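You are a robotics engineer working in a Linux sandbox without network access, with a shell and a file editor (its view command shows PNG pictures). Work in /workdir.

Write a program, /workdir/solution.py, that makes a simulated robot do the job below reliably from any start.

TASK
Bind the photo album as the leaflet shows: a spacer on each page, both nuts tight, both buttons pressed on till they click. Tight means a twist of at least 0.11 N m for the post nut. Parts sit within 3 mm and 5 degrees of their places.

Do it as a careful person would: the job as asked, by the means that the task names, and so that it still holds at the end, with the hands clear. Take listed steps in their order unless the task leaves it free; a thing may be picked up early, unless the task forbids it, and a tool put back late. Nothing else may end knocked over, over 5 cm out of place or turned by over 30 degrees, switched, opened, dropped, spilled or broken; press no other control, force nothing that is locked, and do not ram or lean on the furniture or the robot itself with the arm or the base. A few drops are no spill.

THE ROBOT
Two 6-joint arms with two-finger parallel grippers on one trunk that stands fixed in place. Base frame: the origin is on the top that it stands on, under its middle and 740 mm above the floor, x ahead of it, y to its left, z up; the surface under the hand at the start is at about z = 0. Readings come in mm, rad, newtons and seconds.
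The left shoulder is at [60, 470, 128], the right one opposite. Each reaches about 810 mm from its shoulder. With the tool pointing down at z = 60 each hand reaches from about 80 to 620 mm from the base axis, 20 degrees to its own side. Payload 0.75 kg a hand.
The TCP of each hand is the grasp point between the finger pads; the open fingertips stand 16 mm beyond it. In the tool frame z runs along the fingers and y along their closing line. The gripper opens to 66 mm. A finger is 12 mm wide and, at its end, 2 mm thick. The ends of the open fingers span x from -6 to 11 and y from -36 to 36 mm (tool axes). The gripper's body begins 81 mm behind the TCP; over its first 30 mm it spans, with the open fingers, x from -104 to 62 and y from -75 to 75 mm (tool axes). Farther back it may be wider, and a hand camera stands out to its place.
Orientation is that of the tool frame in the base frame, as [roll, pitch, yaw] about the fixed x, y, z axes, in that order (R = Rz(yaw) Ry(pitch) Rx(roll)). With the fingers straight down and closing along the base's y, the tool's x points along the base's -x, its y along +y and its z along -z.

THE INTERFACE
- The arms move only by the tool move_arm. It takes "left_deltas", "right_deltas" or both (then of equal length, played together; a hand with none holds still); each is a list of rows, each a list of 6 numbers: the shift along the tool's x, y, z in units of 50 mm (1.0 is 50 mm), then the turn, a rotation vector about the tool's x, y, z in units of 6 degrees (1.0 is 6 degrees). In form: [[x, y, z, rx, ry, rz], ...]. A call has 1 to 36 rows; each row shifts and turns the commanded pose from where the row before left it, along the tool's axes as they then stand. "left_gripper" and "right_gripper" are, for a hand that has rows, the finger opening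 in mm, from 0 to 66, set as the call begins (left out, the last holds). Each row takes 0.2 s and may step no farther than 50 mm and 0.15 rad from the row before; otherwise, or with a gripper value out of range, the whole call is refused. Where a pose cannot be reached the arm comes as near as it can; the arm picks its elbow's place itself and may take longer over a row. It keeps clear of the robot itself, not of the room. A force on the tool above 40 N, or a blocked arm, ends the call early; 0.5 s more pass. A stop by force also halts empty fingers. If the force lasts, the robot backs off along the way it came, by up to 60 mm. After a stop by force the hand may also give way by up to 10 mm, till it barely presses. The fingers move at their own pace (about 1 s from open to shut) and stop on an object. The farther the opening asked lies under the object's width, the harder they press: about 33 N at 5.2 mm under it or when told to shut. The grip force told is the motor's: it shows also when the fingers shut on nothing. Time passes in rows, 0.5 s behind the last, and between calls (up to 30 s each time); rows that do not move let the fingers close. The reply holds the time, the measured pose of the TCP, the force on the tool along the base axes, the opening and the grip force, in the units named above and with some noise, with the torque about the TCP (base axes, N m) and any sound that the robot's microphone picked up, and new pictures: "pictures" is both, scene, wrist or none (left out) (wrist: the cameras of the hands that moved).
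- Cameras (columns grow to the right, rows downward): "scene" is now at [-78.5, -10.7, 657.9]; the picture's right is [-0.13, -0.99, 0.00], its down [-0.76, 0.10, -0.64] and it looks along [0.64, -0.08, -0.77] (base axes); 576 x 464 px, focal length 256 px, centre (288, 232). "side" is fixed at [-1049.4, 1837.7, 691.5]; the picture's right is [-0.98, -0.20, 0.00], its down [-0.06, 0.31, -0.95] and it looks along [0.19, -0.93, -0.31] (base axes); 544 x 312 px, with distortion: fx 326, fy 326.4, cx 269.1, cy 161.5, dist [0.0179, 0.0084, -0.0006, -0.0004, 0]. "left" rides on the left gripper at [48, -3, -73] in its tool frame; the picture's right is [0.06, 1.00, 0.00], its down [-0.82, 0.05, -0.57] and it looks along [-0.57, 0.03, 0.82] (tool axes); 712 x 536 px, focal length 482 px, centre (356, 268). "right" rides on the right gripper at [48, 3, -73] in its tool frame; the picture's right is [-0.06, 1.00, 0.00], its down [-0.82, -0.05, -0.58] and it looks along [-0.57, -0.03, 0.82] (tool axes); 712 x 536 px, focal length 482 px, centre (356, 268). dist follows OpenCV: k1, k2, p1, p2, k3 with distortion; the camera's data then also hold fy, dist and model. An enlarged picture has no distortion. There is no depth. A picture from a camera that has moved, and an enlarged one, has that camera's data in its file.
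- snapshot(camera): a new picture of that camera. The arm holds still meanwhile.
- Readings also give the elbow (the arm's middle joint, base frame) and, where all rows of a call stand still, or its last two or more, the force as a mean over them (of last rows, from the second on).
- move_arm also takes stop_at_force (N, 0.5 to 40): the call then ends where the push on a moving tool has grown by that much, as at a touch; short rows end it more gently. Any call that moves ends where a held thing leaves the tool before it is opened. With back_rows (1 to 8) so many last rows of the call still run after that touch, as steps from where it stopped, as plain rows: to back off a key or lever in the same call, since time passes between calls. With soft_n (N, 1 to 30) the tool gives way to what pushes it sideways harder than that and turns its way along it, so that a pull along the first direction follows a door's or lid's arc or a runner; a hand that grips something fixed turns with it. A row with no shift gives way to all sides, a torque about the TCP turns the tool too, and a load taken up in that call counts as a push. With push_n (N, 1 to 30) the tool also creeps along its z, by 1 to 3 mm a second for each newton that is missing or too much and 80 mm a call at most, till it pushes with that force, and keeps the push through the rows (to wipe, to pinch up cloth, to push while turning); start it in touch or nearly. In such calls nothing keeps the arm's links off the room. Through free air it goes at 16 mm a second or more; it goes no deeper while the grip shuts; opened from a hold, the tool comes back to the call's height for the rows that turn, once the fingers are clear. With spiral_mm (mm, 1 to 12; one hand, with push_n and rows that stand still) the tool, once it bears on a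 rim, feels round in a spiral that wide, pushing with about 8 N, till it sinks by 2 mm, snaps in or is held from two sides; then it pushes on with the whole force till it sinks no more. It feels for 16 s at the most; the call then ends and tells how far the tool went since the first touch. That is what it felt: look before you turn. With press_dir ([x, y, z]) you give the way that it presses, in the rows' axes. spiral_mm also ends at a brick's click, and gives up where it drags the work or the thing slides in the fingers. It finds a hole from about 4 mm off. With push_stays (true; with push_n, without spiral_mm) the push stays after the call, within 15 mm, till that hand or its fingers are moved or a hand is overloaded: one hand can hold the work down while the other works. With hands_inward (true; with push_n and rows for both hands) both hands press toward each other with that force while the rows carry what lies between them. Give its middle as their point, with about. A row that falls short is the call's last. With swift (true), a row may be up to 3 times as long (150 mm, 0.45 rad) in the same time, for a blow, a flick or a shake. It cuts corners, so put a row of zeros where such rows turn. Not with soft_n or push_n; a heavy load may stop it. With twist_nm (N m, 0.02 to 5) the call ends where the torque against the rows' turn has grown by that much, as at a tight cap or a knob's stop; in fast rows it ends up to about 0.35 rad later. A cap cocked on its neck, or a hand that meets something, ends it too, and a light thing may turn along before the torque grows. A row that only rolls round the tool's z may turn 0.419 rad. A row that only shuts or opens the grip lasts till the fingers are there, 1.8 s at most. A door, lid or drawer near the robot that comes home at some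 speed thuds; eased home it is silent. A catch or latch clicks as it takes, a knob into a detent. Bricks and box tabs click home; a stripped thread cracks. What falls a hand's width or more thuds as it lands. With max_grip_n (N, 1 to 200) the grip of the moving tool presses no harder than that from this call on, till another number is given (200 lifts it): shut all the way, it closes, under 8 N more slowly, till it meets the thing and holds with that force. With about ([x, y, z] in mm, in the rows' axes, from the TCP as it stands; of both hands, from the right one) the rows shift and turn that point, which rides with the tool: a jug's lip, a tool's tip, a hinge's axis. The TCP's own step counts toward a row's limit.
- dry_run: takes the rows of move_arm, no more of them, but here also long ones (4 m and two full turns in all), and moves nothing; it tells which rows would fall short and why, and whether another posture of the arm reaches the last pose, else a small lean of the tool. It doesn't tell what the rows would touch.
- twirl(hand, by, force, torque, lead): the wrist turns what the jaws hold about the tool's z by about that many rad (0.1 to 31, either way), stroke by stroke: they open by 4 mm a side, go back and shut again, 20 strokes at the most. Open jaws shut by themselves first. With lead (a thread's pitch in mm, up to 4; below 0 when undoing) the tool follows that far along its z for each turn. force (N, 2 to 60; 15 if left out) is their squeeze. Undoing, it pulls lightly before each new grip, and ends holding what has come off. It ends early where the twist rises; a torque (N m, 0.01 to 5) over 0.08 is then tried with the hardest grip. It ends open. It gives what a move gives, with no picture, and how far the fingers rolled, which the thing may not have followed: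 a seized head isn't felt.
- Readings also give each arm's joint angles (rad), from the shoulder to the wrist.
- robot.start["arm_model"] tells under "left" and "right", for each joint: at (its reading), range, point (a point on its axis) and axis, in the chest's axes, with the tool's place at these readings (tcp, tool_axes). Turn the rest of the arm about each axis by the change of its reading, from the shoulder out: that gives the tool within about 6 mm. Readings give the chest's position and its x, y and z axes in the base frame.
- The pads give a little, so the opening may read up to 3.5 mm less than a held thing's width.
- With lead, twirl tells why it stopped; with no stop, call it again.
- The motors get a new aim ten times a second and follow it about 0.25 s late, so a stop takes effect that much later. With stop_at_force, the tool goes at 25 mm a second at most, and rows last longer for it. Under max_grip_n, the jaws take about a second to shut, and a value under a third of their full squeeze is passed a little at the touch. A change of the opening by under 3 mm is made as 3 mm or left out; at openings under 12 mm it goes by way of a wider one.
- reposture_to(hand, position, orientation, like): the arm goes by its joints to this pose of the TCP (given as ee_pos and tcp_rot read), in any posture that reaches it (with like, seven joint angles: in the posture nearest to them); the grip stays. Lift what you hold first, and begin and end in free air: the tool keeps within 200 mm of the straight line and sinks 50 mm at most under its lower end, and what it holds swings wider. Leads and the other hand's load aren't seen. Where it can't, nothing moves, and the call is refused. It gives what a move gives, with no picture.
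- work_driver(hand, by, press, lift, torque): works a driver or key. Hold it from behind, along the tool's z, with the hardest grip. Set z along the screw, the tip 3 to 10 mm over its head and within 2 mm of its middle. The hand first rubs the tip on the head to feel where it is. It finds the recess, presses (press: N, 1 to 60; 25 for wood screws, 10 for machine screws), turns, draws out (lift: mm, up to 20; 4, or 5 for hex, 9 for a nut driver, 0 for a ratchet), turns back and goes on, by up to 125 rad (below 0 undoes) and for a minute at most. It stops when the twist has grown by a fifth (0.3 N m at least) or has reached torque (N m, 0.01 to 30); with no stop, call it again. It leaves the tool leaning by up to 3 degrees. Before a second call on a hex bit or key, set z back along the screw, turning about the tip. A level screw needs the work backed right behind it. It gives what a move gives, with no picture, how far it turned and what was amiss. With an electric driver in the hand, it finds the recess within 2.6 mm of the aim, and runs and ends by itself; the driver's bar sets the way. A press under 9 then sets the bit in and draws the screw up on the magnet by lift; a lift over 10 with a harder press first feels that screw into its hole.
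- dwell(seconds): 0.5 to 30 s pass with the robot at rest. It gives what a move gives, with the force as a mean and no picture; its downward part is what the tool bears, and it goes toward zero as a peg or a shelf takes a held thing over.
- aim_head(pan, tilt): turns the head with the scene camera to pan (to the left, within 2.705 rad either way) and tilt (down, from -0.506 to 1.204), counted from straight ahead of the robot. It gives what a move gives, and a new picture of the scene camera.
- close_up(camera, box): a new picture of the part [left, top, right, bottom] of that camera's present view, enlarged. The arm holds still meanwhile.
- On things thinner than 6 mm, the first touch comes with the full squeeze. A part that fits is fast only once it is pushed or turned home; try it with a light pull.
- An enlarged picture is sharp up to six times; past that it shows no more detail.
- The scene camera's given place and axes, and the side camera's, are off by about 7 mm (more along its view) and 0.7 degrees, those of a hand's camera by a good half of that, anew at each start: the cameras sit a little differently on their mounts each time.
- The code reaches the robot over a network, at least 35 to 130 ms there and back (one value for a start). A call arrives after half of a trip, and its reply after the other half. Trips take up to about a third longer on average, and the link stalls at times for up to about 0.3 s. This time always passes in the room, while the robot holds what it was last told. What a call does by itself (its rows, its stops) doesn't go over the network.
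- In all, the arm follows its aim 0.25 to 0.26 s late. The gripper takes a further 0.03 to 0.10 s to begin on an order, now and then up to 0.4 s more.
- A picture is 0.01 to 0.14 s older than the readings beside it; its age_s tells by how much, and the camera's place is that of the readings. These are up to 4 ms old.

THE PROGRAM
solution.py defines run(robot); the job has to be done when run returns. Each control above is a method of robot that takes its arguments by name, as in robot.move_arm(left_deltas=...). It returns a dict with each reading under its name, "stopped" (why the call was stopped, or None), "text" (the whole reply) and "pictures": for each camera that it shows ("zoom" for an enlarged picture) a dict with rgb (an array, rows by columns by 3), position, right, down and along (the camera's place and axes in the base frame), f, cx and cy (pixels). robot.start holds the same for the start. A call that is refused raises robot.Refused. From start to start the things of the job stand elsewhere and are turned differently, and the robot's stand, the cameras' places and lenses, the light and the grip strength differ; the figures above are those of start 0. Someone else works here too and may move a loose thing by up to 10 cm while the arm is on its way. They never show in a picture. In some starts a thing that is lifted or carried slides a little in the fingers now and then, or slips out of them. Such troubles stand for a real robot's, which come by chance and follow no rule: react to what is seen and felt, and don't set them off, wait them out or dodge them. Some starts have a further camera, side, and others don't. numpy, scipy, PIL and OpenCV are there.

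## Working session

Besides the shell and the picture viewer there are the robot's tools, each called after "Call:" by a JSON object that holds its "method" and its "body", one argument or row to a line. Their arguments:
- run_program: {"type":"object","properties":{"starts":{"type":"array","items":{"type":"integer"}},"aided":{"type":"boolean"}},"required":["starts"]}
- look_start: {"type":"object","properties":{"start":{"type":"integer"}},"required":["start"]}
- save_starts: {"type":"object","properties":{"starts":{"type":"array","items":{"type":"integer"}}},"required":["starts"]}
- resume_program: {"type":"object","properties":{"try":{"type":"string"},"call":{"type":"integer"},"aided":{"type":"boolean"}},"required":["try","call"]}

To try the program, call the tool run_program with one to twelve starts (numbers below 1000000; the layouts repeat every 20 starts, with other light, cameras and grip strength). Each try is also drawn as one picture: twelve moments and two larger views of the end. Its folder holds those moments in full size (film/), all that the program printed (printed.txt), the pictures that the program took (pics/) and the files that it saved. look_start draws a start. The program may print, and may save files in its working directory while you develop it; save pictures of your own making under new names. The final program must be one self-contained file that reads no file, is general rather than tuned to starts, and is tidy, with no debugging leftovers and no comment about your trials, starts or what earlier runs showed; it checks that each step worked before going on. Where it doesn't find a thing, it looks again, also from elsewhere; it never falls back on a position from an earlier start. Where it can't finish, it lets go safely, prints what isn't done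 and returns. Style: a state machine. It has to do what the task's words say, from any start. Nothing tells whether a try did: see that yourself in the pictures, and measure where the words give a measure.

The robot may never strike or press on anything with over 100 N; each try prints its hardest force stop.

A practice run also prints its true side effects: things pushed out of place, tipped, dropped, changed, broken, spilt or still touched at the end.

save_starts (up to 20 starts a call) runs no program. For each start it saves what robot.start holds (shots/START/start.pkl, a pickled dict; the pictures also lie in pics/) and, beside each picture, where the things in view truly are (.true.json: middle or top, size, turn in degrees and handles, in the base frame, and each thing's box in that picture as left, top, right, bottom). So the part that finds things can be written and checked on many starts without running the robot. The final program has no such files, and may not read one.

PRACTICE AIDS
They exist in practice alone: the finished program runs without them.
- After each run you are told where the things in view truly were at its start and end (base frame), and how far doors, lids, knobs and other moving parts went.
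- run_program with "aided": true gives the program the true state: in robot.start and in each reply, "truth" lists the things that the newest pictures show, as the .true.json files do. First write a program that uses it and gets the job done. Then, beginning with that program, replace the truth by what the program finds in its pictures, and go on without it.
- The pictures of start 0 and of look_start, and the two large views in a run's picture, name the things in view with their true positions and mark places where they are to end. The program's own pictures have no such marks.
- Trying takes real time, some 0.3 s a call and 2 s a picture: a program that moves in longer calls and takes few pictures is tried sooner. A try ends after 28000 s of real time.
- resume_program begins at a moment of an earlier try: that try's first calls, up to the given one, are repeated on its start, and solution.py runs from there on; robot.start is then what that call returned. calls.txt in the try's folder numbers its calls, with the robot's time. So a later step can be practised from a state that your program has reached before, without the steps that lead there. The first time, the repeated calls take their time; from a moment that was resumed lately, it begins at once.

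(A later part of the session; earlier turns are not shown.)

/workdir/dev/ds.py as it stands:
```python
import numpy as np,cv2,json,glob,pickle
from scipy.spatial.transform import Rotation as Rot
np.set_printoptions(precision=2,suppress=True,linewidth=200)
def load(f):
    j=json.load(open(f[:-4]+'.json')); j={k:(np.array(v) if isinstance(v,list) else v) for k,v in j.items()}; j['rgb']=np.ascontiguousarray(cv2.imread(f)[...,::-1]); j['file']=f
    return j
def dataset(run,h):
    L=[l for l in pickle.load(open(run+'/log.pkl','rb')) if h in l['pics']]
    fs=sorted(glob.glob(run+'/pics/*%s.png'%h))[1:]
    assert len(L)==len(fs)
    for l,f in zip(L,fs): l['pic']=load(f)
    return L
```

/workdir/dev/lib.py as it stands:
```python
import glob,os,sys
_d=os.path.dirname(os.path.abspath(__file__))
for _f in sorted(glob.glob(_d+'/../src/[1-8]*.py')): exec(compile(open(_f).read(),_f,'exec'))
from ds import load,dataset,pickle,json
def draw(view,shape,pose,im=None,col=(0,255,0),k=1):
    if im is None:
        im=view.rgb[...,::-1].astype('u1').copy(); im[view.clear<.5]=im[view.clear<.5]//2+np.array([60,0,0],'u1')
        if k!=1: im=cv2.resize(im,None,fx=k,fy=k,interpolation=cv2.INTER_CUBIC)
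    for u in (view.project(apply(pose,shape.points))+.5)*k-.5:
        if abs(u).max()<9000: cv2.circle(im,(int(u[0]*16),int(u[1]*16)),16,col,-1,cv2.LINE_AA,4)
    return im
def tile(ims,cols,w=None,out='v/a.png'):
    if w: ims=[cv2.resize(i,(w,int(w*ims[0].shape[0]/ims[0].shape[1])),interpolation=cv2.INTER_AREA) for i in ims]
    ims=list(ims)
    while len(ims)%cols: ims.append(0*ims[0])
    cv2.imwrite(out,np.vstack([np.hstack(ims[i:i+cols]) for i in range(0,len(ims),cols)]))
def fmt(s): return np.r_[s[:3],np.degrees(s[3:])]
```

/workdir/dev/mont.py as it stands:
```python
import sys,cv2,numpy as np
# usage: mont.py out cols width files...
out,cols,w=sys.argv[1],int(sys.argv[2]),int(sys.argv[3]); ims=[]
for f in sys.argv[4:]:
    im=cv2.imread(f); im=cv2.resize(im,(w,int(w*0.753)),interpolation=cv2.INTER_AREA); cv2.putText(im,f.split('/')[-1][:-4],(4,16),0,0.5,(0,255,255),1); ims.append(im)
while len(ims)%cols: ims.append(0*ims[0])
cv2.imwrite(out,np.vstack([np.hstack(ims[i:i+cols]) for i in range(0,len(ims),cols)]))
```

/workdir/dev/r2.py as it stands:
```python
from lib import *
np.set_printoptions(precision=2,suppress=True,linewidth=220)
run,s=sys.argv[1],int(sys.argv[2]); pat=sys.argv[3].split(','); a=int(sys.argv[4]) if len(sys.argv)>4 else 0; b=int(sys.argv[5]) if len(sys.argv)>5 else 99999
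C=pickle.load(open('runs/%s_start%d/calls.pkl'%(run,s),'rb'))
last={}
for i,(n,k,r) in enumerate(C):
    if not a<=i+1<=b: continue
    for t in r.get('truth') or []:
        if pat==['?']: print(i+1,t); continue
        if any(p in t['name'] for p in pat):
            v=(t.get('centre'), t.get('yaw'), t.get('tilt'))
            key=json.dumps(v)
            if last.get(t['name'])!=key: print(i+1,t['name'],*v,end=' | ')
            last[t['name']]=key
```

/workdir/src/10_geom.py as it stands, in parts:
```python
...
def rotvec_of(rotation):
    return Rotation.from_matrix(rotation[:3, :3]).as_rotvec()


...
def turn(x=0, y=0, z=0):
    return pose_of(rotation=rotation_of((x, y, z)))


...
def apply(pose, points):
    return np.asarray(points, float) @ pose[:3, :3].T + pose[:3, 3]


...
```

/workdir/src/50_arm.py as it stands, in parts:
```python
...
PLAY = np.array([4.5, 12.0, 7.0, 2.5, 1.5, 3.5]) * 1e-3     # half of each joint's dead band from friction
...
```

```bash
cd /workdir && export OMP_NUM_THREADS=1 && cat > dev/r9.py <<'E'
from lib import *
np.set_printoptions(precision=0,suppress=True,linewidth=220)
R=pickle.load(open('dev/T023.pkl','rb'))
for T in R:
    print(T[0]['s'],T[0]['hand'],'events',[(t['i'],'R' if 'out of reach' in t['text'] else 'M') for t in T if 'out of reach' in t['text'] or 'now the measured' in t['text']][:14])
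    out=''
    for t in T[::max(1,len(T)//14)]:
        e=t['cmd'][:3,3]-t['pose'][:3,3]; w=rotvec_of(t['cmd'][:3,:3]@t['pose'][:3,:3].T)*1e3
        out+=' %d:(%.0f %.0f %.0f|%.0f %.0f %.0f)'%(t['i'],*e,*w)
    print(out)
E
python3 dev/r9.py; python3 - <<'E'
import pickle
C=pickle.load(open('/workdir/runs/023_start0/calls.pkl','rb'))
print(C[427][2]['text'])
E
```

```text
0 left events [(113, 'M'), (314, 'M'), (954, 'R'), (956, 'R'), (958, 'R'), (960, 'R'), (962, 'R'), (964, 'R'), (986, 'M')]
 1:(-1 2 0|12 -1 4) 135:(3 2 8|-10 -10 0) 190:(1 -0 -3|14 -3 3) 304:(2 2 2|6 -1 -3) 359:(-1 1 9|-23 -6 9) 414:(4 -0 7|-14 -13 -4) 476:(1 1 43|2 -2 5) 531:(-0 -2 55|-20 -5 -10) 593:(0 -0 40|19 4 4) 648:(4 -2 52|-20 -7 -3) 703:(5 -1 44|4 -10 1) 758:(2 2 40|6 0 2) 813:(-1 1 41|15 5 -4) 880:(13 -8 93|36 -23 7) 962:(219 -87 -100|-345 -809 1725)
0 right events []
 2:(-2 2 -1|1 2 -5) 12:(-3 2 -5|-1 13 -5) 42:(-0 -1 4|4 24 -1) 51:(-3 -0 -5|-10 16 5) 60:(-0 -2 -6|-4 13 -8) 69:(2 2 13|28 -15 -4) 78:(-3 -2 -5|-10 13 3) 87:(-1 -1 6|12 -5 -8) 96:(-2 -1 -9|-5 12 2) 220:(-3 -3 -2|-7 16 -0) 229:(3 -6 -3|-1 12 -4) 238:(0 -5 -3|-3 12 -16) 247:(-2 -5 -2|-13 14 -17) 256:(2 -5 7|18 -3 -10) 265:(1 -4 1|5 3 -6) 274:(4 -2 14|30 -17 -7)
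3 left events []
 1:(0 2 1|9 -3 0) 26:(2 1 2|20 -6 -4) 80:(-1 4 -3|20 6 0) 93:(-3 -1 6|-4 -6 -13) 106:(-2 3 -5|19 12 3) 119:(-4 -1 7|-19 -4 -3) 132:(-1 -2 15|-23 -15 -2) 145:(-1 -1 -1|3 -1 -7) 158:(1 -0 12|-23 -17 1) 171:(3 -0 10|-1 -29 2) 184:(-2 2 -4|3 6 1) 197:(4 2 6|4 -19 6) 210:(-1 2 1|-4 3 -5) 414:(-2 2 -4|15 11 -2) 427:(0 0 6|-12 0 -1)
3 right events []
 2:(-3 -1 -2|-4 2 -5) 69:(-1 -3 -7|-6 12 -6) 254:(-3 2 -3|-2 14 -0) 299:(3 0 8|11 -11 2) 344:(-3 -2 -4|-21 14 -4) 389:(2 1 13|19 -13 -2) 465:(-1 -1 -6|-0 12 -5) 510:(-0 -2 -5|-6 8 -8) 555:(-0 -3 -10|-12 12 -14) 600:(-2 1 -7|-10 6 1) 645:(-2 0 -6|-15 13 7) 690:(4 1 12|30 -11 -1) 735:(-4 -0 -8|-11 12 4) 780:(2 2 -3|-11 -7 -6) 825:(3 2 -2|-4 -4 -2)
8 left events []
 1:(1 4 -0|7 -0 2) 146:(1 -2 13|-17 -17 8) 193:(-1 2 -3|7 12 2) 240:(-2 2 -5|14 2 7) 344:(0 3 10|-15 -10 3) 391:(-2 2 -5|8 12 0) 438:(1 4 3|15 0 10) 485:(-1 3 -8|12 9 12) 532:(-0 1 10|1 -8 4) 579:(-2 -0 11|-5 -11 2) 626:(-1 1 -0|2 0 4) 673:(-3 2 -2|20 8 -2) 720:(-2 -1 -2|3 -0 -1) 767:(-2 3 -4|11 3 8) 826:(-3 -3 -0|18 -1 -1)
8 right events []
 2:(-1 -2 -2|-4 -1 6) 36:(-1 0 0|6 5 11) 48:(-1 -1 -4|-12 7 5) 60:(1 -1 10|19 -8 2) 72:(0 -2 9|19 -8 4) 84:(-1 -1 -2|3 1 5) 96:(-0 -2 -3|-10 4 -5) 108:(1 -1 7|17 -5 6) 120:(-1 -3 1|-5 1 -9) 263:(-1 1 1|8 -4 -4) 275:(-1 1 -2|2 1 2) 287:(-1 -1 -3|-12 10 2) 299:(1 -1 6|17 -11 -5) 809:(3 -0 -0|-0 -8 -6) 836:(4 0 -2|-0 -0 -3)
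11 left events [(505, 'M')]
 1:(0 2 -1|13 -0 3) 93:(-0 2 -0|-2 2 0) 136:(1 1 2|-6 -2 1) 179:(4 -0 10|-0 -26 0) 222:(-2 2 -4|25 10 -1) 265:(1 2 -4|2 5 3) 361:(3 -1 -0|-4 1 0) 404:(-0 1 9|-4 -7 -0) 447:(-4 1 -7|19 12 -2) 490:(1 2 4|-6 -8 6) 710:(2 2 -5|3 -0 -2) 753:(2 -0 -2|2 -3 1) 796:(3 -1 -2|-1 -1 -6) 839:(1 1 -1|3 -5 3) 882:(-1 2 7|-9 -8 -2)
11 right events []
 2:(-1 -2 -1|-1 -0 -2) 43:(1 -0 2|11 7 -4) 62:(-1 -1 -4|1 11 -8) 291:(3 1 2|7 -7 -9) 310:(1 -2 -3|-11 3 -11) 329:(-1 -2 -5|1 10 -1) 525:(-2 -0 -6|-4 6 -6) 544:(0 -2 -3|-1 8 -5) 563:(3 2 13|30 -17 -9) 582:(1 -2 -4|1 4 -6) 601:(-1 -1 -1|7 8 -1) 620:(-0 -1 -3|7 9 -2) 639:(4 -3 3|-4 -23 -3) 658:(1 1 12|28 -17 4) 677:(-0 -0 3|15 2 -9)
15 left events [(484, 'M'), (502, 'M'), (517, 'M')]
 1:(-0 1 0|9 3 -3) 83:(-2 4 -3|19 10 -1) 109:(-4 2 -5|19 13 -4) 135:(0 -1 13|-24 -12 -5) 189:(0 3 -7|10 7 4) 215:(0 2 -1|-3 2 0) 312:(4 3 6|-8 -7 11) 338:(4 4 -0|5 3 12) 404:(4 3 7|4 -17 14) 430:(3 5 15|2 0 10) 456:(8 5 60|-26 -15 0) 482:(8 9 59|-12 -1 14) 508:(-1 0 -2|4 5 -18) 535:(5 0 3|3 -4 -1) 565:(-4 4 -6|9 14 -11)
15 right events [(235, 'M'), (697, 'M')]
 2:(-3 1 -1|3 1 2) 59:(-4 2 6|19 -0 5) 155:(-0 -2 -3|4 8 -5) 247:(-2 -1 -2|-8 6 -0) 282:(0 -3 -1|4 -1 -6) 373:(1 1 16|28 -17 1) 588:(-2 -2 12|26 -13 3) 623:(-6 6 13|12 -1 -2) 658:(-12 5 10|5 7 1) 693:(-12 5 14|1 2 -3) 728:(-0 -0 -6|1 12 -19) 763:(0 -2 -5|-4 10 -28) 798:(-2 1 6|13 -0 -17) 833:(-0 -1 6|14 -0 -23) 868:(-2 1 7|12 -4 -14)
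17 left events []
 1:(1 2 -0|10 -0 -1) 16:(1 2 7|-8 -6 -4) 19:(-2 -0 6|-8 -7 1) 22:(-1 -0 -5|9 7 2) 25:(3 -1 -0|14 -1 8) 28:(1 -3 -3|16 10 -7) 31:(2 -2 1|6 9 6) 34:(-0 -1 1|14 -4 -1) 93:(1 -1 -1|4 9 -11) 96:(-2 1 5|19 -9 5) 99:(-1 0 0|4 16 -7) 102:(1 -0 3|10 -8 8) 118:(-0 -3 -1|5 11 -9) 121:(-1 1 6|14 -12 7) 124:(1 0 2|2 20 -2) 127:(2 -0 1|10 1 9)
17 right events []
 2:(0 -0 0|-4 -4 -4) 8:(1 -3 6|11 -9 -7) 13:(0 -1 0|-6 7 -15) 39:(-2 1 -1|-15 1 12) 44:(4 1 0|-9 -0 -6) 49:(-4 0 -5|-9 10 14) 54:(-4 -1 -4|-9 14 -3) 59:(-2 -1 -5|1 12 -8) 64:(-2 -0 -5|-1 13 -6) 69:(1 2 13|28 -19 -7) 74:(1 1 1|7 10 6) 81:(-3 -2 7|18 4 -0) 86:(-2 1 0|-1 2 3) 91:(3 -1 2|-18 2 -12) 108:(1 -2 -3|-3 2 -8) 113:(-0 -2 3|-2 24 7) 130:(-2 4 -1|5 -3 14)
101 left events [(141, 'M'), (701, 'R'), (713, 'R'), (867, 'R'), (874, 'R'), (878, 'R'), (946, 'R'), (948, 'R'), (950, 'R')]
 1:(-12 40 -33|7 3 1) 97:(-12 38 -41|13 14 -4) 140:(-7 39 -28|12 -16 -1) 183:(-2 -2 -2|-2 1 -2) 226:(-1 1 0|-13 6 -2) 332:(0 -3 15|-39 -10 3) 579:(3 3 11|-35 -7 31) 622:(10 8 10|-22 1 12) 665:(8 8 21|-44 -14 7) 713:(-5 5 14|6 -125 21) 757:(3 12 39|24 -138 22) 800:(0 11 40|26 -135 19) 844:(2 13 39|23 -128 40) 893:(13 -31 17|-26 -662 -10) 947:(-294 -124 32|-1236 -274 1994)
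101 right events [(345, 'M'), (882, 'R')]
 2:(-4 3 -32|10 2 -1) 47:(-6 2 -35|6 15 1) 70:(-5 2 -32|12 15 -5) 259:(-0 0 -26|21 8 -6) 282:(-5 0 -34|1 15 -1) 336:(-2 0 -34|-1 16 -0) 359:(5 1 6|18 -17 -5) 382:(-1 0 -0|10 1 1) 405:(0 -1 7|18 -10 -11) 428:(1 3 7|25 -8 -3) 451:(1 3 11|28 -9 4) 474:(0 -1 14|21 -6 -3) 497:(1 3 19|37 -18 -2) 520:(4 1 12|22 -27 -4) 882:(-29 15 -1|-22 -50 117)
106 left events [(398, 'R'), (414, 'R'), (424, 'R'), (433, 'R'), (442, 'R'), (455, 'R'), (465, 'R'), (474, 'R'), (485, 'R')]
 1:(2 -1 -9|14 -2 -3) 33:(2 -2 -6|33 -1 8) 97:(-0 3 -14|12 8 9) 117:(-4 -0 -14|7 3 -6) 137:(-3 2 -12|22 9 -15) 157:(1 1 2|-19 -18 -0) 177:(-0 3 -13|11 6 11) 197:(-3 3 -12|19 8 -4) 217:(-1 2 -16|13 6 6) 322:(3 3 -9|-8 -5 6) 393:(3 1 -9|12 3 5) 418:(5 2 -21|-6 -5 20) 441:(5 -1 -75|33 -20 8) 462:(4 4 -111|48 -23 23) 485:(8 16 -166|89 -39 41)
106 right events [(234, 'M')]
 2:(-3 2 -9|3 7 -1) 37:(-1 0 -11|7 1 -8) 50:(-5 1 -15|3 19 5) 63:(-5 3 -3|23 9 0) 76:(-3 6 8|43 -7 -0) 234:(0 0 0|0 0 0) 247:(2 3 4|10 -16 6) 260:(-0 -2 -2|1 0 -5) 273:(-2 -1 -2|-7 7 3) 286:(2 0 16|26 -15 -4) 299:(1 -0 2|8 -3 -6) 342:(-3 -2 -2|-14 6 -2) 355:(1 -3 -1|-1 -3 0) 368:(-3 -1 -2|-8 3 6) 381:(3 -1 -1|1 -4 -7)
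clock: 634.8
left_ee_pos: [411.2, 11.2, 130.5]
left_tcp_rot: [2.966, -0.089, 1.569]
left_wrist_force: [-4.5, 7.5, -0.9]
left_wrist_torque: [-0.06, 0.05, -0.09]
left_gripper_width: 57.3
left_gripper_force: 17.9
left_joint angles: [0.986, 0.993, 0.0, 0.295, -0.202, 1.826, -0.649]
left_elbow: [217.1, 234.0, 242.2]
left hand out of reach, approached as far as the arm can: row 9 (row 9: the arm is stretched; short by 7.0 mm and 0.0 rad)
right_ee_pos: [242.9, -329.6, 185.2]
right_tcp_rot: [3.097, 0.012, 3.121]
right_wrist_force: [0.2, 0.7, 0.6]
right_wrist_torque: [0.0, 0.03, 0.01]
right_gripper_width: 66.0
right_gripper_force: 0.1
right_joint angles: [0.628, -0.442, 0.0, 2.145, 0.03, 1.4, 0.644]
right_elbow: [0.1, -513.9, 425.0]
left joints allow a turn about the tool's z of: [2.269, -3.665]
chest position: [-0.1, 0.0, 128.1]
chest axes: [[1.0, 0.0, 0.0], [0.0, 1.0, 0.0], [0.0, 0.0, 1.0]]
head pan, tilt: [0.0, 0.901]
```

```bash
cd /workdir && grep -l "reposture" runs/*/calls.txt runs/*/solution.py dev/*.py 2>/dev/null | head; python3 - <<'E'
import pickle,re,collections
c=collections.Counter()
for s in (0,3,8,11,15,17,101,106):
    C=pickle.load(open('/workdir/runs/023_start%d/calls.pkl'%s,'rb'))
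    for n,k,r in C:
        for l in r['text'].split('\n'):
            if not re.match(r'(clock|left_|right_|chest|head pan|(left|right) joints allow)',l): c[n+': '+re.sub(r'-?\d+\.?\d*','#',l)[:330]]+=1
for k,v in c.most_common(40): print(v,k)
E
```

```text
30 move_arm: left hand out of reach, approached as far as the arm can: row # (row #: the arm would meet the robot's body; short by # mm and # rad)
19 dry_run: every row is in reach
14 move_arm: left hand out of reach, approached as far as the arm can: row # (row #: the arm is stretched; short by # mm and # rad)
13 move_arm: left hand out of reach, approached as far as the arm can: row # (row #: joint # at its end (# is at the shoulder); short by # mm and # rad)
5 dry_run: left hand would fall short: row #, #, #, #, #, #, #, #, # (row #: joint # at its end (# is at the shoulder); short by # mm and # rad; no clear posture reaches the last pose from here)
4 move_arm: stopped in row # (left hand): the held thing left the tool; the commanded pose is now the measured one
4 move_arm: stops so far: #, the hardest at # N
3 move_arm: stopped in row # (right hand): the held thing left the tool; the commanded pose is now the measured one
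3 move_arm: stopped in row # (left hand): the torque grew by the amount asked; the commanded pose is now the measured one
2 dry_run: left hand would fall short: row # (row #: the arm would meet the robot's body; short by # mm and # rad; no clear posture reaches the last pose from here; it does with the tool turned by [#, #, #] rad about the base axes)
2 dry_run: left hand would fall short: row #, # (row #: the arm would meet the robot's body; short by # mm and # rad; no clear posture reaches the last pose from here; it does with the tool turned by [#, #, #] rad about the base axes)
1 move_arm: stopped in row # (left hand): the force on the tool passed its limit at # N (the readings are from after the stop); the commanded pose is now the measured one
1 move_arm: stopped in row # (right hand): the torque grew by the amount asked; the commanded pose is now the measured one
1 move_arm: right hand out of reach, approached as far as the arm can: row # (row #: the arm would meet the robot's body; short by # mm and # rad)
1 dry_run: left hand would fall short: row #, #, #, #, #, #, #, #, # (row #: the arm is stretched; short by # mm and # rad; no clear posture reaches the last pose from here)
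```

```bash
cd /workdir && export OMP_NUM_THREADS=1 && cat > dev/r10.py <<'E'
from lib import *
np.set_printoptions(precision=1,suppress=True,linewidth=220)
R=pickle.load(open('dev/T023.pkl','rb'))
for T in R:
    out=''
    for p,t in zip(T,T[1:]):
        rows=np.array(t['k'][t['hand']+'_deltas'])
        if len(rows)==1 and abs(np.linalg.norm(rows[0,:3])-0.16)<1e-6 and not rows[0,3:].any():
            d=t['cmd'][:3,3]-p['cmd'][:3,3]; out+=' %d:%.0f'%(t['i'],np.degrees(np.arccos(d[2]/norm(d))))
    print(T[0]['s'],T[0]['hand'],out[:330])
E
python3 dev/r10.py
```

```text
0 left  115:0 151:2 152:2 185:3 186:3 213:4 214:4 302:5 342:8 352:8 353:8 366:10 367:10 378:10 379:10 402:10 415:12 447:14 469:14 478:14 488:14 500:13 510:14 519:14 532:15 543:15 556:16 582:15 615:17 616:17 625:18 636:18 646:18 647:18 656:18 666:18 675:18 685:18 686:18 699:19 722:15 731:15 742:15 754:14 764:14 765:14 776:15 777:15 790:
0 right  68:0 69:0 98:2 99:2 241:3 242:3 273:4
3 left  101:0 102:0 131:0 132:0 186:2 213:3 434:4 435:4
3 right  72:0 73:0 237:1 252:2 262:2 263:2 275:3 276:3 287:4 300:4 301:4 317:5 327:5 328:5 339:6 364:6 365:6 388:8 389:8 403:8 404:8 461:8 462:8 472:9 482:9 483:9 493:10 504:9 505:9 516:9 517:9 530:9 531:9 558:10 569:10 570:10 581:10 592:10 593:10 605:11 606:11 616:11 628:12 640:12 668:13 669:13 679:14 689:14 701:13 711:14 722:14 732:14
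8 left  146:0 147:0 176:1 177:1 205:3 231:3 248:4 249:4 329:5 341:6 342:6 356:6 370:6 371:6 382:7 395:7 396:7 407:7 435:8 436:8 462:9 463:9 477:10 488:11 489:11 499:11 500:11 512:11 513:11 522:12 533:12 544:11 545:11 580:11 581:11 594:12 604:12 605:12 616:12 617:12 631:12 632:12 643:12 644:12 656:12 657:12 668:12 669:12 681:13 706:13 7
8 right  70:0 90:0 91:0 117:2 118:2 278:3 279:3 306:4
11 left  95:0 112:1 113:1 140:2 141:2 166:3 167:3 190:4 199:5 215:7 239:7 251:8 262:8 263:8 278:9 279:9 359:10 360:10 370:10 381:10 391:10 405:10 406:10 416:11 427:11 428:11 440:11 464:12 474:13 484:13 497:13 507:0 716:14 726:15 737:15 746:15 767:16 782:16 798:17 806:18 813:18 820:18 830:18 844:18 851:19 861:20 869:20 876:20
11 right  68:0 69:0 306:1 332:3 539:4 540:4 551:5 552:5 563:6 564:6 575:7 586:7 587:7 598:8 599:8 610:9 611:9 626:9 627:9 656:10 657:10 685:10
15 left  106:0 136:1 137:1 193:2 194:2 222:4 322:5 323:5 348:5 349:5 425:7 436:7 437:7 447:8 456:8 466:9 476:10 494:10 495:10 510:12 570:13
15 right  76:0 165:1 267:3 293:5 372:6 373:6 387:7 388:7 599:7 609:9 621:8 632:9 643:10 654:11 664:11 672:12 682:13 690:14 709:14 717:15 724:15 732:15 736:16 744:17 751:18 758:18 765:18 769:18 777:19 784:19 792:20 799:20 803:20 811:21 819:21 827:21 834:21 838:21 846:23 854:23 861:23 869:23
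17 left 
17 right  69:0 70:0
101 left  101:0 129:1 175:4 207:5 238:6 239:6 332:7 333:7 567:8 578:9 588:8 598:9 609:10 620:10 631:11 640:11 647:12 655:12 663:13 697:15 698:15 748:15 759:14 760:14 770:14 771:14 779:14 788:15 789:15 793:15 804:16 812:15 821:15 829:15 862:17 863:17 864:17
101 right  72:0 73:0 271:1 272:1 301:3 302:3 372:5 386:6 387:6 412:7 413:7 427:8 437:9 438:9 449:9 450:9 462:9 463:9 474:9 486:8 496:8 497:8 509:9 535:10 536:10
106 left  101:0 102:0 129:1 156:3 188:4 220:5 221:5 336:6
106 right  75:0 76:0 262:2 263:2 287:4 305:5 306:5 361:6 362:6 386:7
```

```bash
cd /workdir && export OMP_NUM_THREADS=1 && cat > dev/r11.py <<'E'
from lib import *
np.set_printoptions(precision=2,suppress=True,linewidth=220)
R=pickle.load(open('dev/T023.pkl','rb'))
def tw(t):
    tau=-np.cross(t['axes'],apply(t['pose'],(0,0,-200))-t['points'])@t['F']/1000; tau[3:]=-t['axes'][3:]@t['T']; return tau
rows=[]
for T in R:
    if T[0]['s']>100: continue
    bias=np.zeros(6)
    for p,t in zip(T,T[1:]):
        if 'push_n' in t['k'] or 'out of reach' in t['text'] or (t['s']==0 and t['i']>=427): break
        dq=t['q']-p['q']; dc=t['qc']-p['qc']; lag=t['qc']-t['q']; way=np.sign(dq)*(abs(dq)>1.5e-3)
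        free=t['pose'][2,3]>80 and not t['stopped'] and t['rows']>=2 and abs(dc).max()>0.02
        if free:
            rows.append(dict(way=way,dq=dq,loss=dc-dq,tau=tw(p),tn=tw(t),obs=lag-bias-0.85*way*PLAY,J=t['J'],big=abs(dq).max()>0.25,r=np.hypot(*(t['pose'][:2,3]-t['points'][0][:2])),t=t,p=p,still=not np.any(t['k'][t['hand']+'_deltas'][-1]),pstill=not np.any(p['k'][p['hand']+'_deltas'][-1])))
            bias+=0.6*abs(way)*(lag-way*PLAY-bias); bias+=0.8*(np.clip(bias,lag-PLAY,lag+PLAY)-bias)
W,L,TA,OB=(np.array([r[k] for r in rows]) for k in ('way','loss','tau','obs')); big=np.array([r['big'] for r in rows]); rr=np.array([r['r'] for r in rows])
res=np.zeros_like(L)
for j in range(6):
    m=W[:,j]!=0; X=np.c_[W[:,j],TA[:,j],np.ones(len(W))]; c=np.linalg.lstsq(X[m],L[m,j]*1e3,rcond=None)[0]; res[:,j]=(L[:,j]-X@c/1e3)*m; OB[:,j]*=m
    print(j,m.sum(),c,'res small/big',1e3*res[m&~big,j].std(),1e3*res[m&big,j].std(),'obs',1e3*OB[m&~big,j].std(),1e3*OB[m&big,j].std())
def cart(E):
    out=[]
    for r,e in zip(rows,E):
        t=r['t']; o=t['pose'][:2,3]-t['points'][0][:2]; out.append(1000*(r['J']@e)[:3]@turn(z=np.arctan2(o[1],o[0]))[:3,:3])
    return np.array(out)
for nm,E in (('tau',res),('obs',OB)):
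    C=cart(E)
    for k,m in (('small album',~big&(rr>500)),('small table',~big&(rr<500)),('big album',big&(rr>500)),('big table',big&(rr<500))): print(nm,k,m.sum(),C[m].mean(0),C[m].std(0))
E
python3 dev/r11.py
```

```text
0 839 [ 1.63 -8.9  -0.  ] res small/big 4.562718159423463 6.800689128258498 obs 2.789960470490619 6.557375042068669
1 929 [ 6.39 -8.33 -2.17] res small/big 7.727938662586688 8.895631162389872 obs 8.573144697152333 10.524824771908534
2 1034 [ 5.54 -7.7  -0.8 ] res small/big 8.84744059237806 11.482125721737683 obs 9.772652853265965 11.125349611123399
3 921 [ -1.92 -55.48   0.76] res small/big 5.216396230718443 6.937686619003386 obs 4.194102333073037 9.13667630482529
4 1031 [ -0.28 -15.75  -0.48] res small/big 6.292076670673488 8.140466412222064 obs 6.100284682399946 8.038211464549766
5 923 [  4.25 -74.87  -0.29] res small/big 5.541600435057525 8.691155149480501 obs 5.652279389705058 9.280707845880247
tau small album 362 [ 0.13 -0.04  0.49] [1.47 1.52 4.04]
tau small table 119 [ 0.62 -0.19  2.08] [1.32 1.5  2.33]
tau big album 145 [ 0.18 -0.14 -0.64] [1.45 2.42 3.28]
tau big table 435 [ 0.05 -0.   -0.15] [1.61 2.07 2.49]
obs small album 362 [-0.1  -0.03  0.48] [1.33 0.94 3.89]
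obs small table 119 [ 0.8  -0.15  0.89] [1.41 1.09 1.69]
obs big album 145 [0.34 0.4  0.79] [1.29 1.58 3.24]
obs big table 435 [ 0.16 -0.01 -0.29] [1.64 1.58 2.68]
```

```bash
cd /workdir && cat > dev/r12.py <<'E'
import re,numpy as np
np.set_printoptions(precision=1,suppress=True,linewidth=220)
for s in (0,3,8,11,15,17,101,106):
    first=False;pushes=[];out=[]
    for l in open('runs/023_start%d/dbg.txt'%s):
        if '== THREAD' in l: name=l.split('THREAD ')[1].split(' clock')[0]; first=True; pushes=[]
        if ' push [' in l or ' above [' in l: pushes.append(np.array(re.search(r'(push|above) \[(.*?)\]',l).group(2).split(),float))
        if 'holes [' in l:
            h=np.array(re.search(r'holes \[(.*?)\]',l).group(1).split(),float)
            if len(h)==6 and first:
                on=h[[2,5]]<-1.5
                out.append('%s %-22s %s final %s | %s'%(s,name[4:26],'OK  ' if on.all() else 'one ' if on.any() else 'none',h,'' if on.all() else ' '.join(str(p) for p in pushes[-3:])))
            first=False;pushes=[]
    print('\n'.join(out[:11]))
E
python3 dev/r12.py | cut -c1-210
```

```text
0 red page               OK   final [ 0.4 -0.1 -5.2  0.2 -0.1 -5. ] | 
0 spacer on the red page OK   final [ 0.1 -0.1 -4.3 -0.4 -0.  -8. ] | 
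0 orange page            OK   final [ 0.  -0.4 -5.8  0.4 -0.4 -6.2] | 
0 spacer on the orange p OK   final [ -0.6   0.8 -13.8  -0.7   0.9  -6.9] | 
0 yellow page            OK   final [ 0.7 -0.5 -6.   1.  -0.5 -5. ] | 
0 spacer on the yellow p OK   final [ 0.3  0.4 -5.8  0.3  0.4 -7.3] | 
0 green page             OK   final [-0.2 -0.2 -5.  -0.5 -0.1 -8.2] | 
0 spacer on the green pa OK   final [ 0.1  0.7 -5.3  0.4  0.7 -4.4] | 
0 purple page            one  final [-0.3 -0.7 -4.7  0.2 -0.6 -0.4] | [ 0.8 -0.3  1.8  1.2 -0.3  2.6] [ 0.2 -1.3 -0.8  0.8 -1.3  0.6] [-0.4 -0.7 -4.5  0.1 -0.7 -3.2]
0 purple page            none final [ 2.5 -2.   0.3  2.3 -2.   1.3] | [ 2.4 -2.3  0.8  2.8 -2.2 -3. ] [ 2.5 -2.2  0.7  2.8 -2.1 -2.3] [ 2.4 -2.1  0.7  2.5 -2.1 -2. ]
0 purple page            OK   final [ 1.1 -1.9 -7.3  1.  -1.9 -7.1] | 
3 red page               OK   final [-0.8 -0.3 -9.3 -0.5 -0.2 -4. ] | 
3 spacer on the red page OK   final [-0.1 -0.2 -2.8 -0.3 -0.2 -2.1] | 
3 orange page            OK   final [-0.8 -0.1 -5.5 -0.7 -0.1 -4.2] | 
3 spacer on the orange p OK   final [ 0.9 -0.6 -4.3  1.  -0.6 -3.5] | 
3 yellow page            OK   final [-0.2  0.5 -4.1 -0.3  0.5 -3.1] | 
3 spacer on the yellow p OK   final [ 0.7 -0.7 -6.4  0.8 -0.6 -5. ] | 
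3 green page             OK   final [ 0.2  0.4 -1.9  0.3  0.4 -2. ] | 
3 green page             OK   final [ 0.6  0.9 -5.9  0.5  0.9 -6.5] | 
3 spacer on the green pa none final [ 2.5  2.8 -0.1  2.7  2.8 -0.1] | [1.3 1.3 1.9 1.3 1.3 3.2] [2.8 3.1 1.9 2.8 3.1 2.5] [ 2.5  2.7 -0.5  2.6  2.7  0.1]
3 purple page            OK   final [ 0.9  1.1 -4.   1.1  1.1 -4.1] | 
3 spacer on the purple p none final [2.  2.6 0.1 1.8 2.6 0.2] | [1.9 2.7 1.7 1.8 2.7 2.9] [ 1.8  2.6 -0.9  1.7  2.6  0.1] [ 2.1  2.6 -1.   1.9  2.6 -0.2]
8 red page               none final [0.8 1.7 0.2 1.2 1.7 0. ] | [-0.   1.4  3.1  0.3  1.4  0.1] [0.1 1.4 3.2 0.4 1.4 0.1] [ 0.4  1.7  3.7  1.   1.8 -0.5]
8 spacer on the red page OK   final [-0.1 -1.  -3.8  0.2 -1.  -4. ] | 
8 orange page            OK   final [ 0.4 -0.2 -3.7  0.2 -0.2 -3.5] | 
8 spacer on the orange p OK   final [ 1.1 -0.6 -7.   1.  -0.6 -2.8] | 
8 yellow page            OK   final [ 0.7  0.2 -7.3  0.6  0.2 -6. ] | 
8 spacer on the yellow p OK   final [ 0.  -3.9 -6.2 -0.4 -3.9 -5.6] | 
8 green page             OK   final [-0.5  0.  -7.  -0.5  0.  -7.9] | 
8 spacer on the green pa OK   final [ 0.4  0.7 -5.2  0.6  0.7 -6.9] | 
8 purple page            none final [ 0.7 -1.1  0.1 -0.3 -1.1  0.2] | [-0.1 -1.1 -0.4 -1.  -1.1  1.2] [ 0.2 -1.1 -1.2 -0.8 -1.1  0.4]
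8 purple page            OK   final [ 0.4 -0.5 -5.5  0.6 -0.5 -2.7] | 
8 spacer on the purple p none final [ 2.3 -1.6  0.1  1.4 -1.5  0. ] | [ 2.2 -1.3 -0.3  1.6 -1.3  2.4] [ 2.2 -1.5 -0.3  1.6 -1.4  2.7]
11 red page               OK   final [-0.5 -0.  -3.8 -0.4 -0.  -3.6] | 
11 spacer on the red page one  final [ 0.7 -1.4 -3.1  2.1 -1.4 -0.3] | [ 1.  -0.8  0.6  1.3 -0.7  3.3] [ 1.  -0.6 -0.5  1.7 -0.5  2.6] [ 0.8 -0.8 -3.1  1.4 -0.7  0.4]
11 orange page            OK   final [-0.8  0.3 -5.8 -0.8  0.3 -3.7] | 
11 spacer on the orange p OK   final [-0.2 -0.1 -7.6 -0.2 -0.  -5.5] | 
11 yellow page            one  final [ 0.7 -0.4 -5.1  0.5 -0.3 -0.9] | [ 0.5 -0.7  0.2  0.4 -0.7  1. ] [ 1.  -0.7 -1.7  0.9 -0.7 -0.7] [ 0.8 -0.5 -4.5  0.8 -0.5 -3.5]
11 spacer on the yellow p OK   final [ 0.8 -0.6 -5.9  1.  -0.5 -2. ] | 
11 green page             OK   final [-0.3  0.  -5.  -0.5  0.  -5. ] | 
11 spacer on the green pa OK   final [-0.2  0.5 -6.5  0.6  0.5 -7.3] | 
11 purple page            none final [ 1.4 -1.5 -0.3  1.9 -1.5 -0. ] | [ 1.7 -1.5  0.1  1.8 -1.5  1.2] [ 1.8 -1.7 -0.4  1.9 -1.7  1.8] [ 1.6 -1.7 -0.6  1.7 -1.7  2.1]
11 purple page            none final [ 2.7 -2.4  0.5  2.8 -2.4  0.6] | [ 2.7 -2.8  0.4  1.9 -2.8  1.3] [ 2.8 -2.8 -1.8  2.2 -2.8 -0.2]
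11 purple page            none final [1.9 0.1 3.4 1.3 0.1 0.3] | [ 1.5 -0.5  2.6  1.4 -0.5  0.5] [ 1.5 -0.2  2.6  1.5 -0.1  0. ]
15 red page               OK   final [-0.2  0.  -3.5  0.3  0.  -4.9] | 
15 spacer on the red page OK   final [ 0.4  0.1 -4.4 -0.   0.1 -4.7] | 
15 orange page            OK   final [-0.3  0.1 -4.4 -0.1  0.1 -3.3] | 
15 spacer on the orange p OK   final [-0.4  0.6 -7.1 -0.1  0.6 -7.9] | 
15 yellow page            OK   final [ 0.6  1.3 -3.4  0.2  1.3 -5. ] | 
15 spacer on the yellow p OK   final [-0.3 -0.2 -6.2  0.2 -0.2 -4.9] | 
15 green page             OK   final [ 0.5 -0.2 -3.9  0.1 -0.1 -6.7] | 
15 spacer on the green pa OK   final [ 0.7  0.9 -2.1  0.8  0.9 -2.1] | 
15 purple page            OK   final [-0.3  1.3 -4.  -0.1  1.3 -4.5] | 
15 spacer on the purple p OK   final [-0.2  0.2 -4.7 -0.3  0.2 -5.7] | 
15 front cover            none final [ 1.4 -0.4  0.6  1.8 -0.4  0.1] | [1.1 0.2 3.7 1.7 0.2 3.1] [ 1.4 -0.5  0.7  1.7 -0.5  0. ]
17 red page               OK   final [-0.1  0.7 -6.  -0.5  0.7 -8.3] | 
101 red page               OK   final [ 0.2 -0.1 -4.  -0.3 -0.1 -4.7] | 
101 spacer on the red page OK   final [-0.8 -0.2 -6.1 -0.4 -0.2 -6.3] | 
101 orange page            OK   final [-0.1  0.4 -3.8  0.3  0.4 -3.7] | 
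101 spacer on the orange p OK   final [-0.3  0.  -9.4  0.2  0.1 -5.7] | 
101 yellow page            OK   final [-0.7 -1.4 -6.2 -0.7 -1.4 -2.8] | 
101 spacer on the yellow p OK   final [ 0.5 -0.2 -7.1  0.4 -0.1 -5.9] | 
101 green page             OK   final [ 0.4 -0.4 -5.7  0.6 -0.4 -6.9] | 
101 spacer on the green pa OK   final [-0.8  0.4 -5.3 -0.8  0.4 -7.7] | 
101 purple page            OK   final [-0.8 -0.9 -8.5 -0.7 -0.9 -5.6] | 
101 spacer on the purple p none final [0.8 1.4 0.7 0.9 1.4 0.1] | [-0.8  0.9  2.7  0.1  0.9  0.6] [0.3 1.4 2.9 0.4 1.4 0.6] [0.5 1.4 2.4 0.9 1.4 0.1]
101 front cover            none final [3.1 0.8 0.4 1.9 0.8 0.4] | [1.7 0.  2.2 1.5 0.  0.6] [2.1 0.4 2.4 1.6 0.4 0.3] [ 2.7  0.7  3.1  1.9  0.8 -0. ]
106 red page               OK   final [ 0.3  0.8 -2.1  0.6  0.8 -4.3] | 
106 spacer on the red page OK   final [-0.3  0.1 -6.7 -0.4  0.1 -4.7] | 
106 orange page            OK   final [-0.2 -0.2 -6.5 -0.6 -0.2 -5.7] | 
106 spacer on the orange p OK   final [ 0.2 -0.6 -4.5  0.2 -0.6 -4.5] | 
106 yellow page            OK   final [ 0.3 -0.2 -7.7  0.5 -0.2 -5.4] | 
106 spacer on the yellow p OK   final [ 1.1 -0.8 -6.4  0.8 -0.8 -3.3] | 
106 green page             OK   final [-0.5 -0.5 -5.2 -0.3 -0.5 -6. ] | 
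106 spacer on the green pa none final [0.7 1.5 0.2 0.5 1.5 0.2] | [ 0.1 -0.4  3.1  0.5 -0.4  2.1] [0.4 1.9 3.4 0.1 1.9 1. ] [ 0.8  1.5  2.3  0.5  1.5 -0.1]
106 purple page            OK   final [ 0.8 -0.5 -7.5  0.4 -0.5 -7. ] | 
106 spacer on the purple p OK   final [ 0.7 -0.1 -4.5  0.8 -0.1 -4.6] | 
106 front cover            OK   final [ 0.9  0.1 -4.4  0.5  0.1 -5. ] | 
```

```bash
cd /workdir && grep -v "reply\| push \|STALL\|above\|holes\|held" runs/023_start3/dbg.txt | awk '/== LOCATE the front cover/{c++} c>=1' | head -60 | cut -c1-190; python3 dev/r2.py 023 3 'front cover' 510 | sed 's/front cover//g; s/\.0//g' | cut -c1-3000
```

```text
[532] == LOCATE the front cover clock 713.0
[534] examine the front cover [ 434.  -276.5   20.5] -> 0.99 146 0.96 teal [ 433.82 -276.22   21.35] 0.14 -82.59
[534] == PICK the front cover clock 721.5
[541] down [ 3.03  1.55 -1.56] False
[542] shut 57.4 21.0 [ 2.83  1.71 -1.77]
[544] == THREAD the front cover clock 732.2
[616] SETBACK it does not go on
[616] == RECOVER the front cover clock 800.5
[617] == SET_DOWN the front cover clock 801.6
[626] set [2.46 1.93 0.06] False
[628] == LOCATE the front cover clock 813.2
[630] examine the front cover [ 433.82 -276.22   21.35] -> 0.99 148 0.96 teal [ 434.3  -274.68   21.57] 0.17 -84.92
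[630] == PICK the front cover clock 816.0
[637] down [1.38 1.25 0.96] False
[638] shut 55.0 0.1 [ 0.36  1.72 -0.14]
[638] SETBACK the fingers have not taken it
[638] == RECOVER the front cover clock 823.8
[640] == CHECK the front cover clock 825.9
[642] seat 0.51 72 0.68 kraft [-0.24 -0.14  0.42 -0.57  6.59  0.97]
[643] seat 0.6 90 0.3 kraft [-2.86 -0.86  6.03 -0.91  1.6   0.28]
[643] == LOCATE the front cover clock 831.0
[645] examine the front cover [ 434.3  -274.68   21.57] -> 0.99 146 0.96 teal [ 421.74 -274.65   21.65] 0.35 -80.55
[645] == PICK the front cover clock 835.0
[653] down [ 3.43  1.59 -0.84] False
[654] shut 57.4 21.3 [ 3.57  1.41 -1.27]
[656] == THREAD the front cover clock 846.3
[732] SETBACK it does not go on
[732] == RECOVER the front cover clock 919.4
[733] == SET_DOWN the front cover clock 920.4
[742] set [ 2.98  2.02 -0.16] False
[744] == LOCATE the front cover clock 932.0
[746] examine the front cover [ 421.74 -274.65   21.65] -> 0.99 148 0.96 teal [ 423.65 -273.47   21.66] 0.23 -83.46
[746] == PICK the front cover clock 934.9
[753] down [2.41 1.91 0.04] False
[754] shut 55.0 0.1 [ 1.88  1.83 -0.78]
[754] SETBACK the fingers have not taken it
[754] == RECOVER the front cover clock 942.6
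[756] == CHECK the front cover clock 944.7
[758] seat 0.5 64 1.0 teal [ 0.01 -0.27 -1.51 -1.49 -1.01  1.26]
[759] seat 0.43 64 1.0 teal [-0.28 -0.29 -2.16 -1.97 -0.47  1.32]
[759] == LOCATE the front cover clock 950.0
[761] examine the front cover [ 423.65 -273.47   21.66] -> 0.99 142 0.96 teal [ 413.03 -275.24   21.49] 0.52 -80.65
[761] == PICK the front cover clock 954.4
[769] down [ 3.21  1.98 -0.19] False
[770] shut 55.4 1.8 [ 3.95  1.89 -1.02]
[770] SETBACK the fingers have not taken it
[770] == RECOVER the front cover clock 963.2
[771] == CHECK the front cover clock 964.5
[773] seat 0.52 65 0.68 orange [-0.15 -0.68  1.83 -1.52  4.26  1.82]
[774] seat 0.45 68 0.96 teal [ 0.6  -0.82  0.05 -2.69 -1.52  1.1 ]
[774] == LOCATE the front cover clock 969.8
[776] examine the front cover [ 413.03 -275.24   21.49] -> 0.99 145 0.96 teal [ 410.86 -276.1    21.61] 0.34 -80.06
[776] == PICK the front cover clock 974.2
[784] down [ 2.92  1.45 -0.52] False
[785] shut 55.5 1.9 [ 3.59  1.48 -0.85]
[785] SETBACK the fingers have not taken it
[785] == RECOVER the front cover clock 982.8
[787] == CHECK the front cover clock 984.9
[789] seat 0.57 64 0.81 orange [-0.36 -0.19  1.26 -1.69  3.81  1.56]
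[790] seat 0.47 70 1.0 teal [ 0.86 -0.74  0.79 -2.77 -1.84  1.  ]
510  [432, -268, 21] -82 0 | 542  [433, -267, 21] -80 0 | 543  [426, -268, 38] -80 1 | 544  [439, -271, 98] -81 1 | 545  [386, -41, 112] -90 6 | 546  [376, -30, 84] -89 1 | 547  [374, -31, 79] -90 0 | 548  [376, -30, 80] -91 1 | 549  [377, -30, 77] -91 1 | 550  [377, -29, 76] -91 1 | 551  [376, -30, 71] -90 1 | 552  [377, -29, 70] -90 1 | 553  [375, -29, 67] -90 1 | 554  [376, -30, 65] -90 2 | 555  [377, -29, 64] -90 1 | 557  [375, -31, 64] -90 1 | 558  [373, -33, 72] -90 1 | 559  [375, -33, 85] -90 1 | 560  [378, -30, 87] -90 2 | 561  [378, -27, 88] -90 3 | 562  [379, -26, 83] -90 3 | 563  [378, -28, 75] -90 3 | 564  [377, -29, 71] -90 3 | 565  [376, -30, 67] -90 3 | 566  [377, -30, 67] -90 3 | 567  [377, -29, 67] -90 3 | 568  [373, -34, 66] -90 2 | 569  [371, -37, 70] -90 1 | 570  [370, -38, 77] -90 1 | 571  [378, -31, 91] -90 1 | 572  [379, -27, 88] -90 2 | 573  [378, -26, 83] -90 2 | 574  [377, -28, 74] -90 2 | 575  [377, -28, 71] -90 2 | 576  [376, -29, 66] -90 2 | 577  [376, -30, 65] -90 2 | 578  [377, -29, 64] -90 2 | 579  [376, -29, 63] -90 2 | 580  [374, -31, 62] -90 1 | 581  [369, -32, 68] -90 1 | 582  [376, -31, 89] -90 1 | 583  [377, -29, 82] -90 1 | 584  [379, -27, 81] -90 1 | 585  [378, -28, 74] -90 1 | 586  [377, -29, 70] -90 1 | 587  [377, -29, 68] -90 1 | 588  [377, -30, 65] -90 1 | 589  [377, -29, 64] -90 1 | 591  [373, -33, 64] -91 0 | 592  [371, -37, 66] -91 1 | 593  [371, -39, 75] -91 1 | 594  [377, -30, 85] -90 2 | 595  [377, -31, 90] -90 1 | 596  [379, -27, 88] -90 2 | 597  [377, -27, 81] -90 2 | 598  [377, -28, 75] -90 2 | 599  [376, -29, 70] -90 2 | 600  [376, -29, 67] -90 2 | 601  [376, -29, 65] -90 2 | 602  [376, -29, 64] -90 2 | 604  [374, -31, 63] -90 1 | 605  [371, -32, 69] -90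 1 | 606  [369, -34, 75] -90 1 | 607  [376, -33, 87] -91 1 | 608  [376, -31, 81] -90 0 | 609  [376, -29, 77] -90 0 | 610  [378, -27, 75] -90 0 | 611  [379, -26, 73] -90 1 | 612  [377, -28, 66] -90 0 | 613  [377, -29, 65] -90 1 | 615  [374, -33, 69] -90 0 | 616  [371, -36, 73] -90 1 | 617  [366, -43, 105] -90 1 | 618  [439, -253, 112] -82 6 | 619  [422, -266, 54] -81 2 | 620  [425, -269, 43] -82 0 | 621  [430, -268, 36] -82 0 | 622  [433, -267, 31] -83 0 | 623  [435, -267, 28] -83 1 | 624  [437, -266, 28] -83 1 | 625  [435, -266, 24] -83 1 | 626  [434, -266, 22] -83 1 | 627  [432, -267, 21] -85 0 | 635  [432, -267, 24] -85 7 | 636  [427, -267, 31] -85 28 | 637  [419, -266, 31] -81 41 | 638  [409, -268, 37] -81 74 | 639  [420, -266, 21] -80 0 | 652  [421, -266, 21] -79 0 | 654  [421, -265, 21] -78 0 | 655  [412, -265, 40] -77 2 | 656  [428, -269, 96] -78 1 | 657  [398, -43, 108] -90 8 | 658  [378, -35, 86] -90 1 | 659  [376, -34, 80] -90 1 | 660  [375, -30, 75] -90 0 | 661  [376, -28, 73] -90 0 | 662  [376, -28, 70] -90 0 | 663  [377, -29, 67] -90 1 | 664  [377, -29, 64] -90 1 | 666  [378, -29, 64] -90 1 | 667  [374, -33, 64] -90 1 | 668  [372, -35, 69] -90 1 | 669  [370, -37, 77] -90 1 | 670  [374, -29, 86] -90 1 | 671  [377, -29, 84] -90 2 | 67
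```

```bash
cd /workdir && python3 dev/r2.py 023 3 'front cover' 744 | sed 's/front cover//g; s/\.0//g' | cut -c1-2000; ls runs/023_start3/pics | tail -30 | head -30 | tr '\n' ' '; grep -n "^76[01] \|^770 " runs/023_start3/calls.txt
```

```text
744  [422, -265, 21] -83 0 | 751  [422, -265, 23] -83 4 | 752  [417, -266, 28] -83 25 | 753  [410, -266, 29] -81 37 | 754  [408, -267, 35] -82 59 | 755  [411, -267, 21] -81 0 | 767  [410, -267, 22] -80 4 | 768  [409, -267, 23] -81 16 | 769  [407, -268, 24] -81 24 | 770  [408, -268, 31] -82 43 | 771  [409, -268, 21] -80 0 | 782  [408, -268, 22] -80 4 | 783  [407, -268, 24] -80 18 | 784  [403, -269, 25] -80 27 | 785  [402, -269, 31] -77 43 | 786  [403, -271, 21] -82 0 | 798  [402, -271, 21] -82 1 | 799  [401, -271, 22] -82 12 | 800  [401, -271, 23] -81 16 | 801  [400, -271, 21] -83 0 | 814  [400, -272, 22] -83 6 | 815  [400, -272, 22] -83 10 | 816  [399, -272, 22] -83 14 | 817  [400, -271, 21] -83 0 | 830  [400, -272, 22] -83 6 | 831  [399, -272, 22] -83 9 | 832  [399, -272, 22] -83 15 | 833  [400, -271, 21] -83 0 | 
827_right.json 827_right.png 828_right.json 828_right.png 829_right.json 829_right.png 842_right.json 842_right.png 843_right.json 843_right.png 844_right.json 844_right.png 845_right.json 845_right.png 858_right.json 858_right.png 859_right.json 859_right.png 860_right.json 860_right.png 862_right.json 862_right.png 874_right.json 874_right.png 875_right.json 875_right.png 876_right.json 876_right.png 878_right.json 878_right.png 760:760 952.9 s move_arm
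761:761 954.4 s move_arm
770:770 963.2 s move_arm
```

```bash
cd /workdir && ls runs/023_start3/pics | grep png | awk -F_ '$1>540 && $1<830' | tr '\n' ' '; 
```

```text
548_right.png 552_right.png 560_right.png 565_right.png 575_right.png 579_right.png 580_right.png 581_right.png 594_right.png 595_right.png 604_right.png 607_right.png 615_right.png 619_right.png 627_right.png 630_right.png 639_right.png 643_right.png 644_right.png 652_right.png 656_right.png 663_right.png 678_right.png 680_right.png 692_right.png 693_right.png 694_right.png 695_right.png 708_right.png 709_right.png 716_right.png 721_right.png 728_right.png 731_right.png 738_right.png 741_right.png 750_right.png 753_right.png 760_right.png 763_right.png 772_right.png 775_right.png 782_right.png 797_right.png 798_right.png 810_right.png 811_right.png 812_right.png 814_right.png 826_right.png 827_right.png 828_right.png 829_right.png 
```

```bash
cd /workdir && P=runs/023_start3/pics; python3 dev/mont.py v/a.png 2 640 $P/693_right.png $P/694_right.png $P/811_right.png $P/812_right.png
```

```text
(no output)
```

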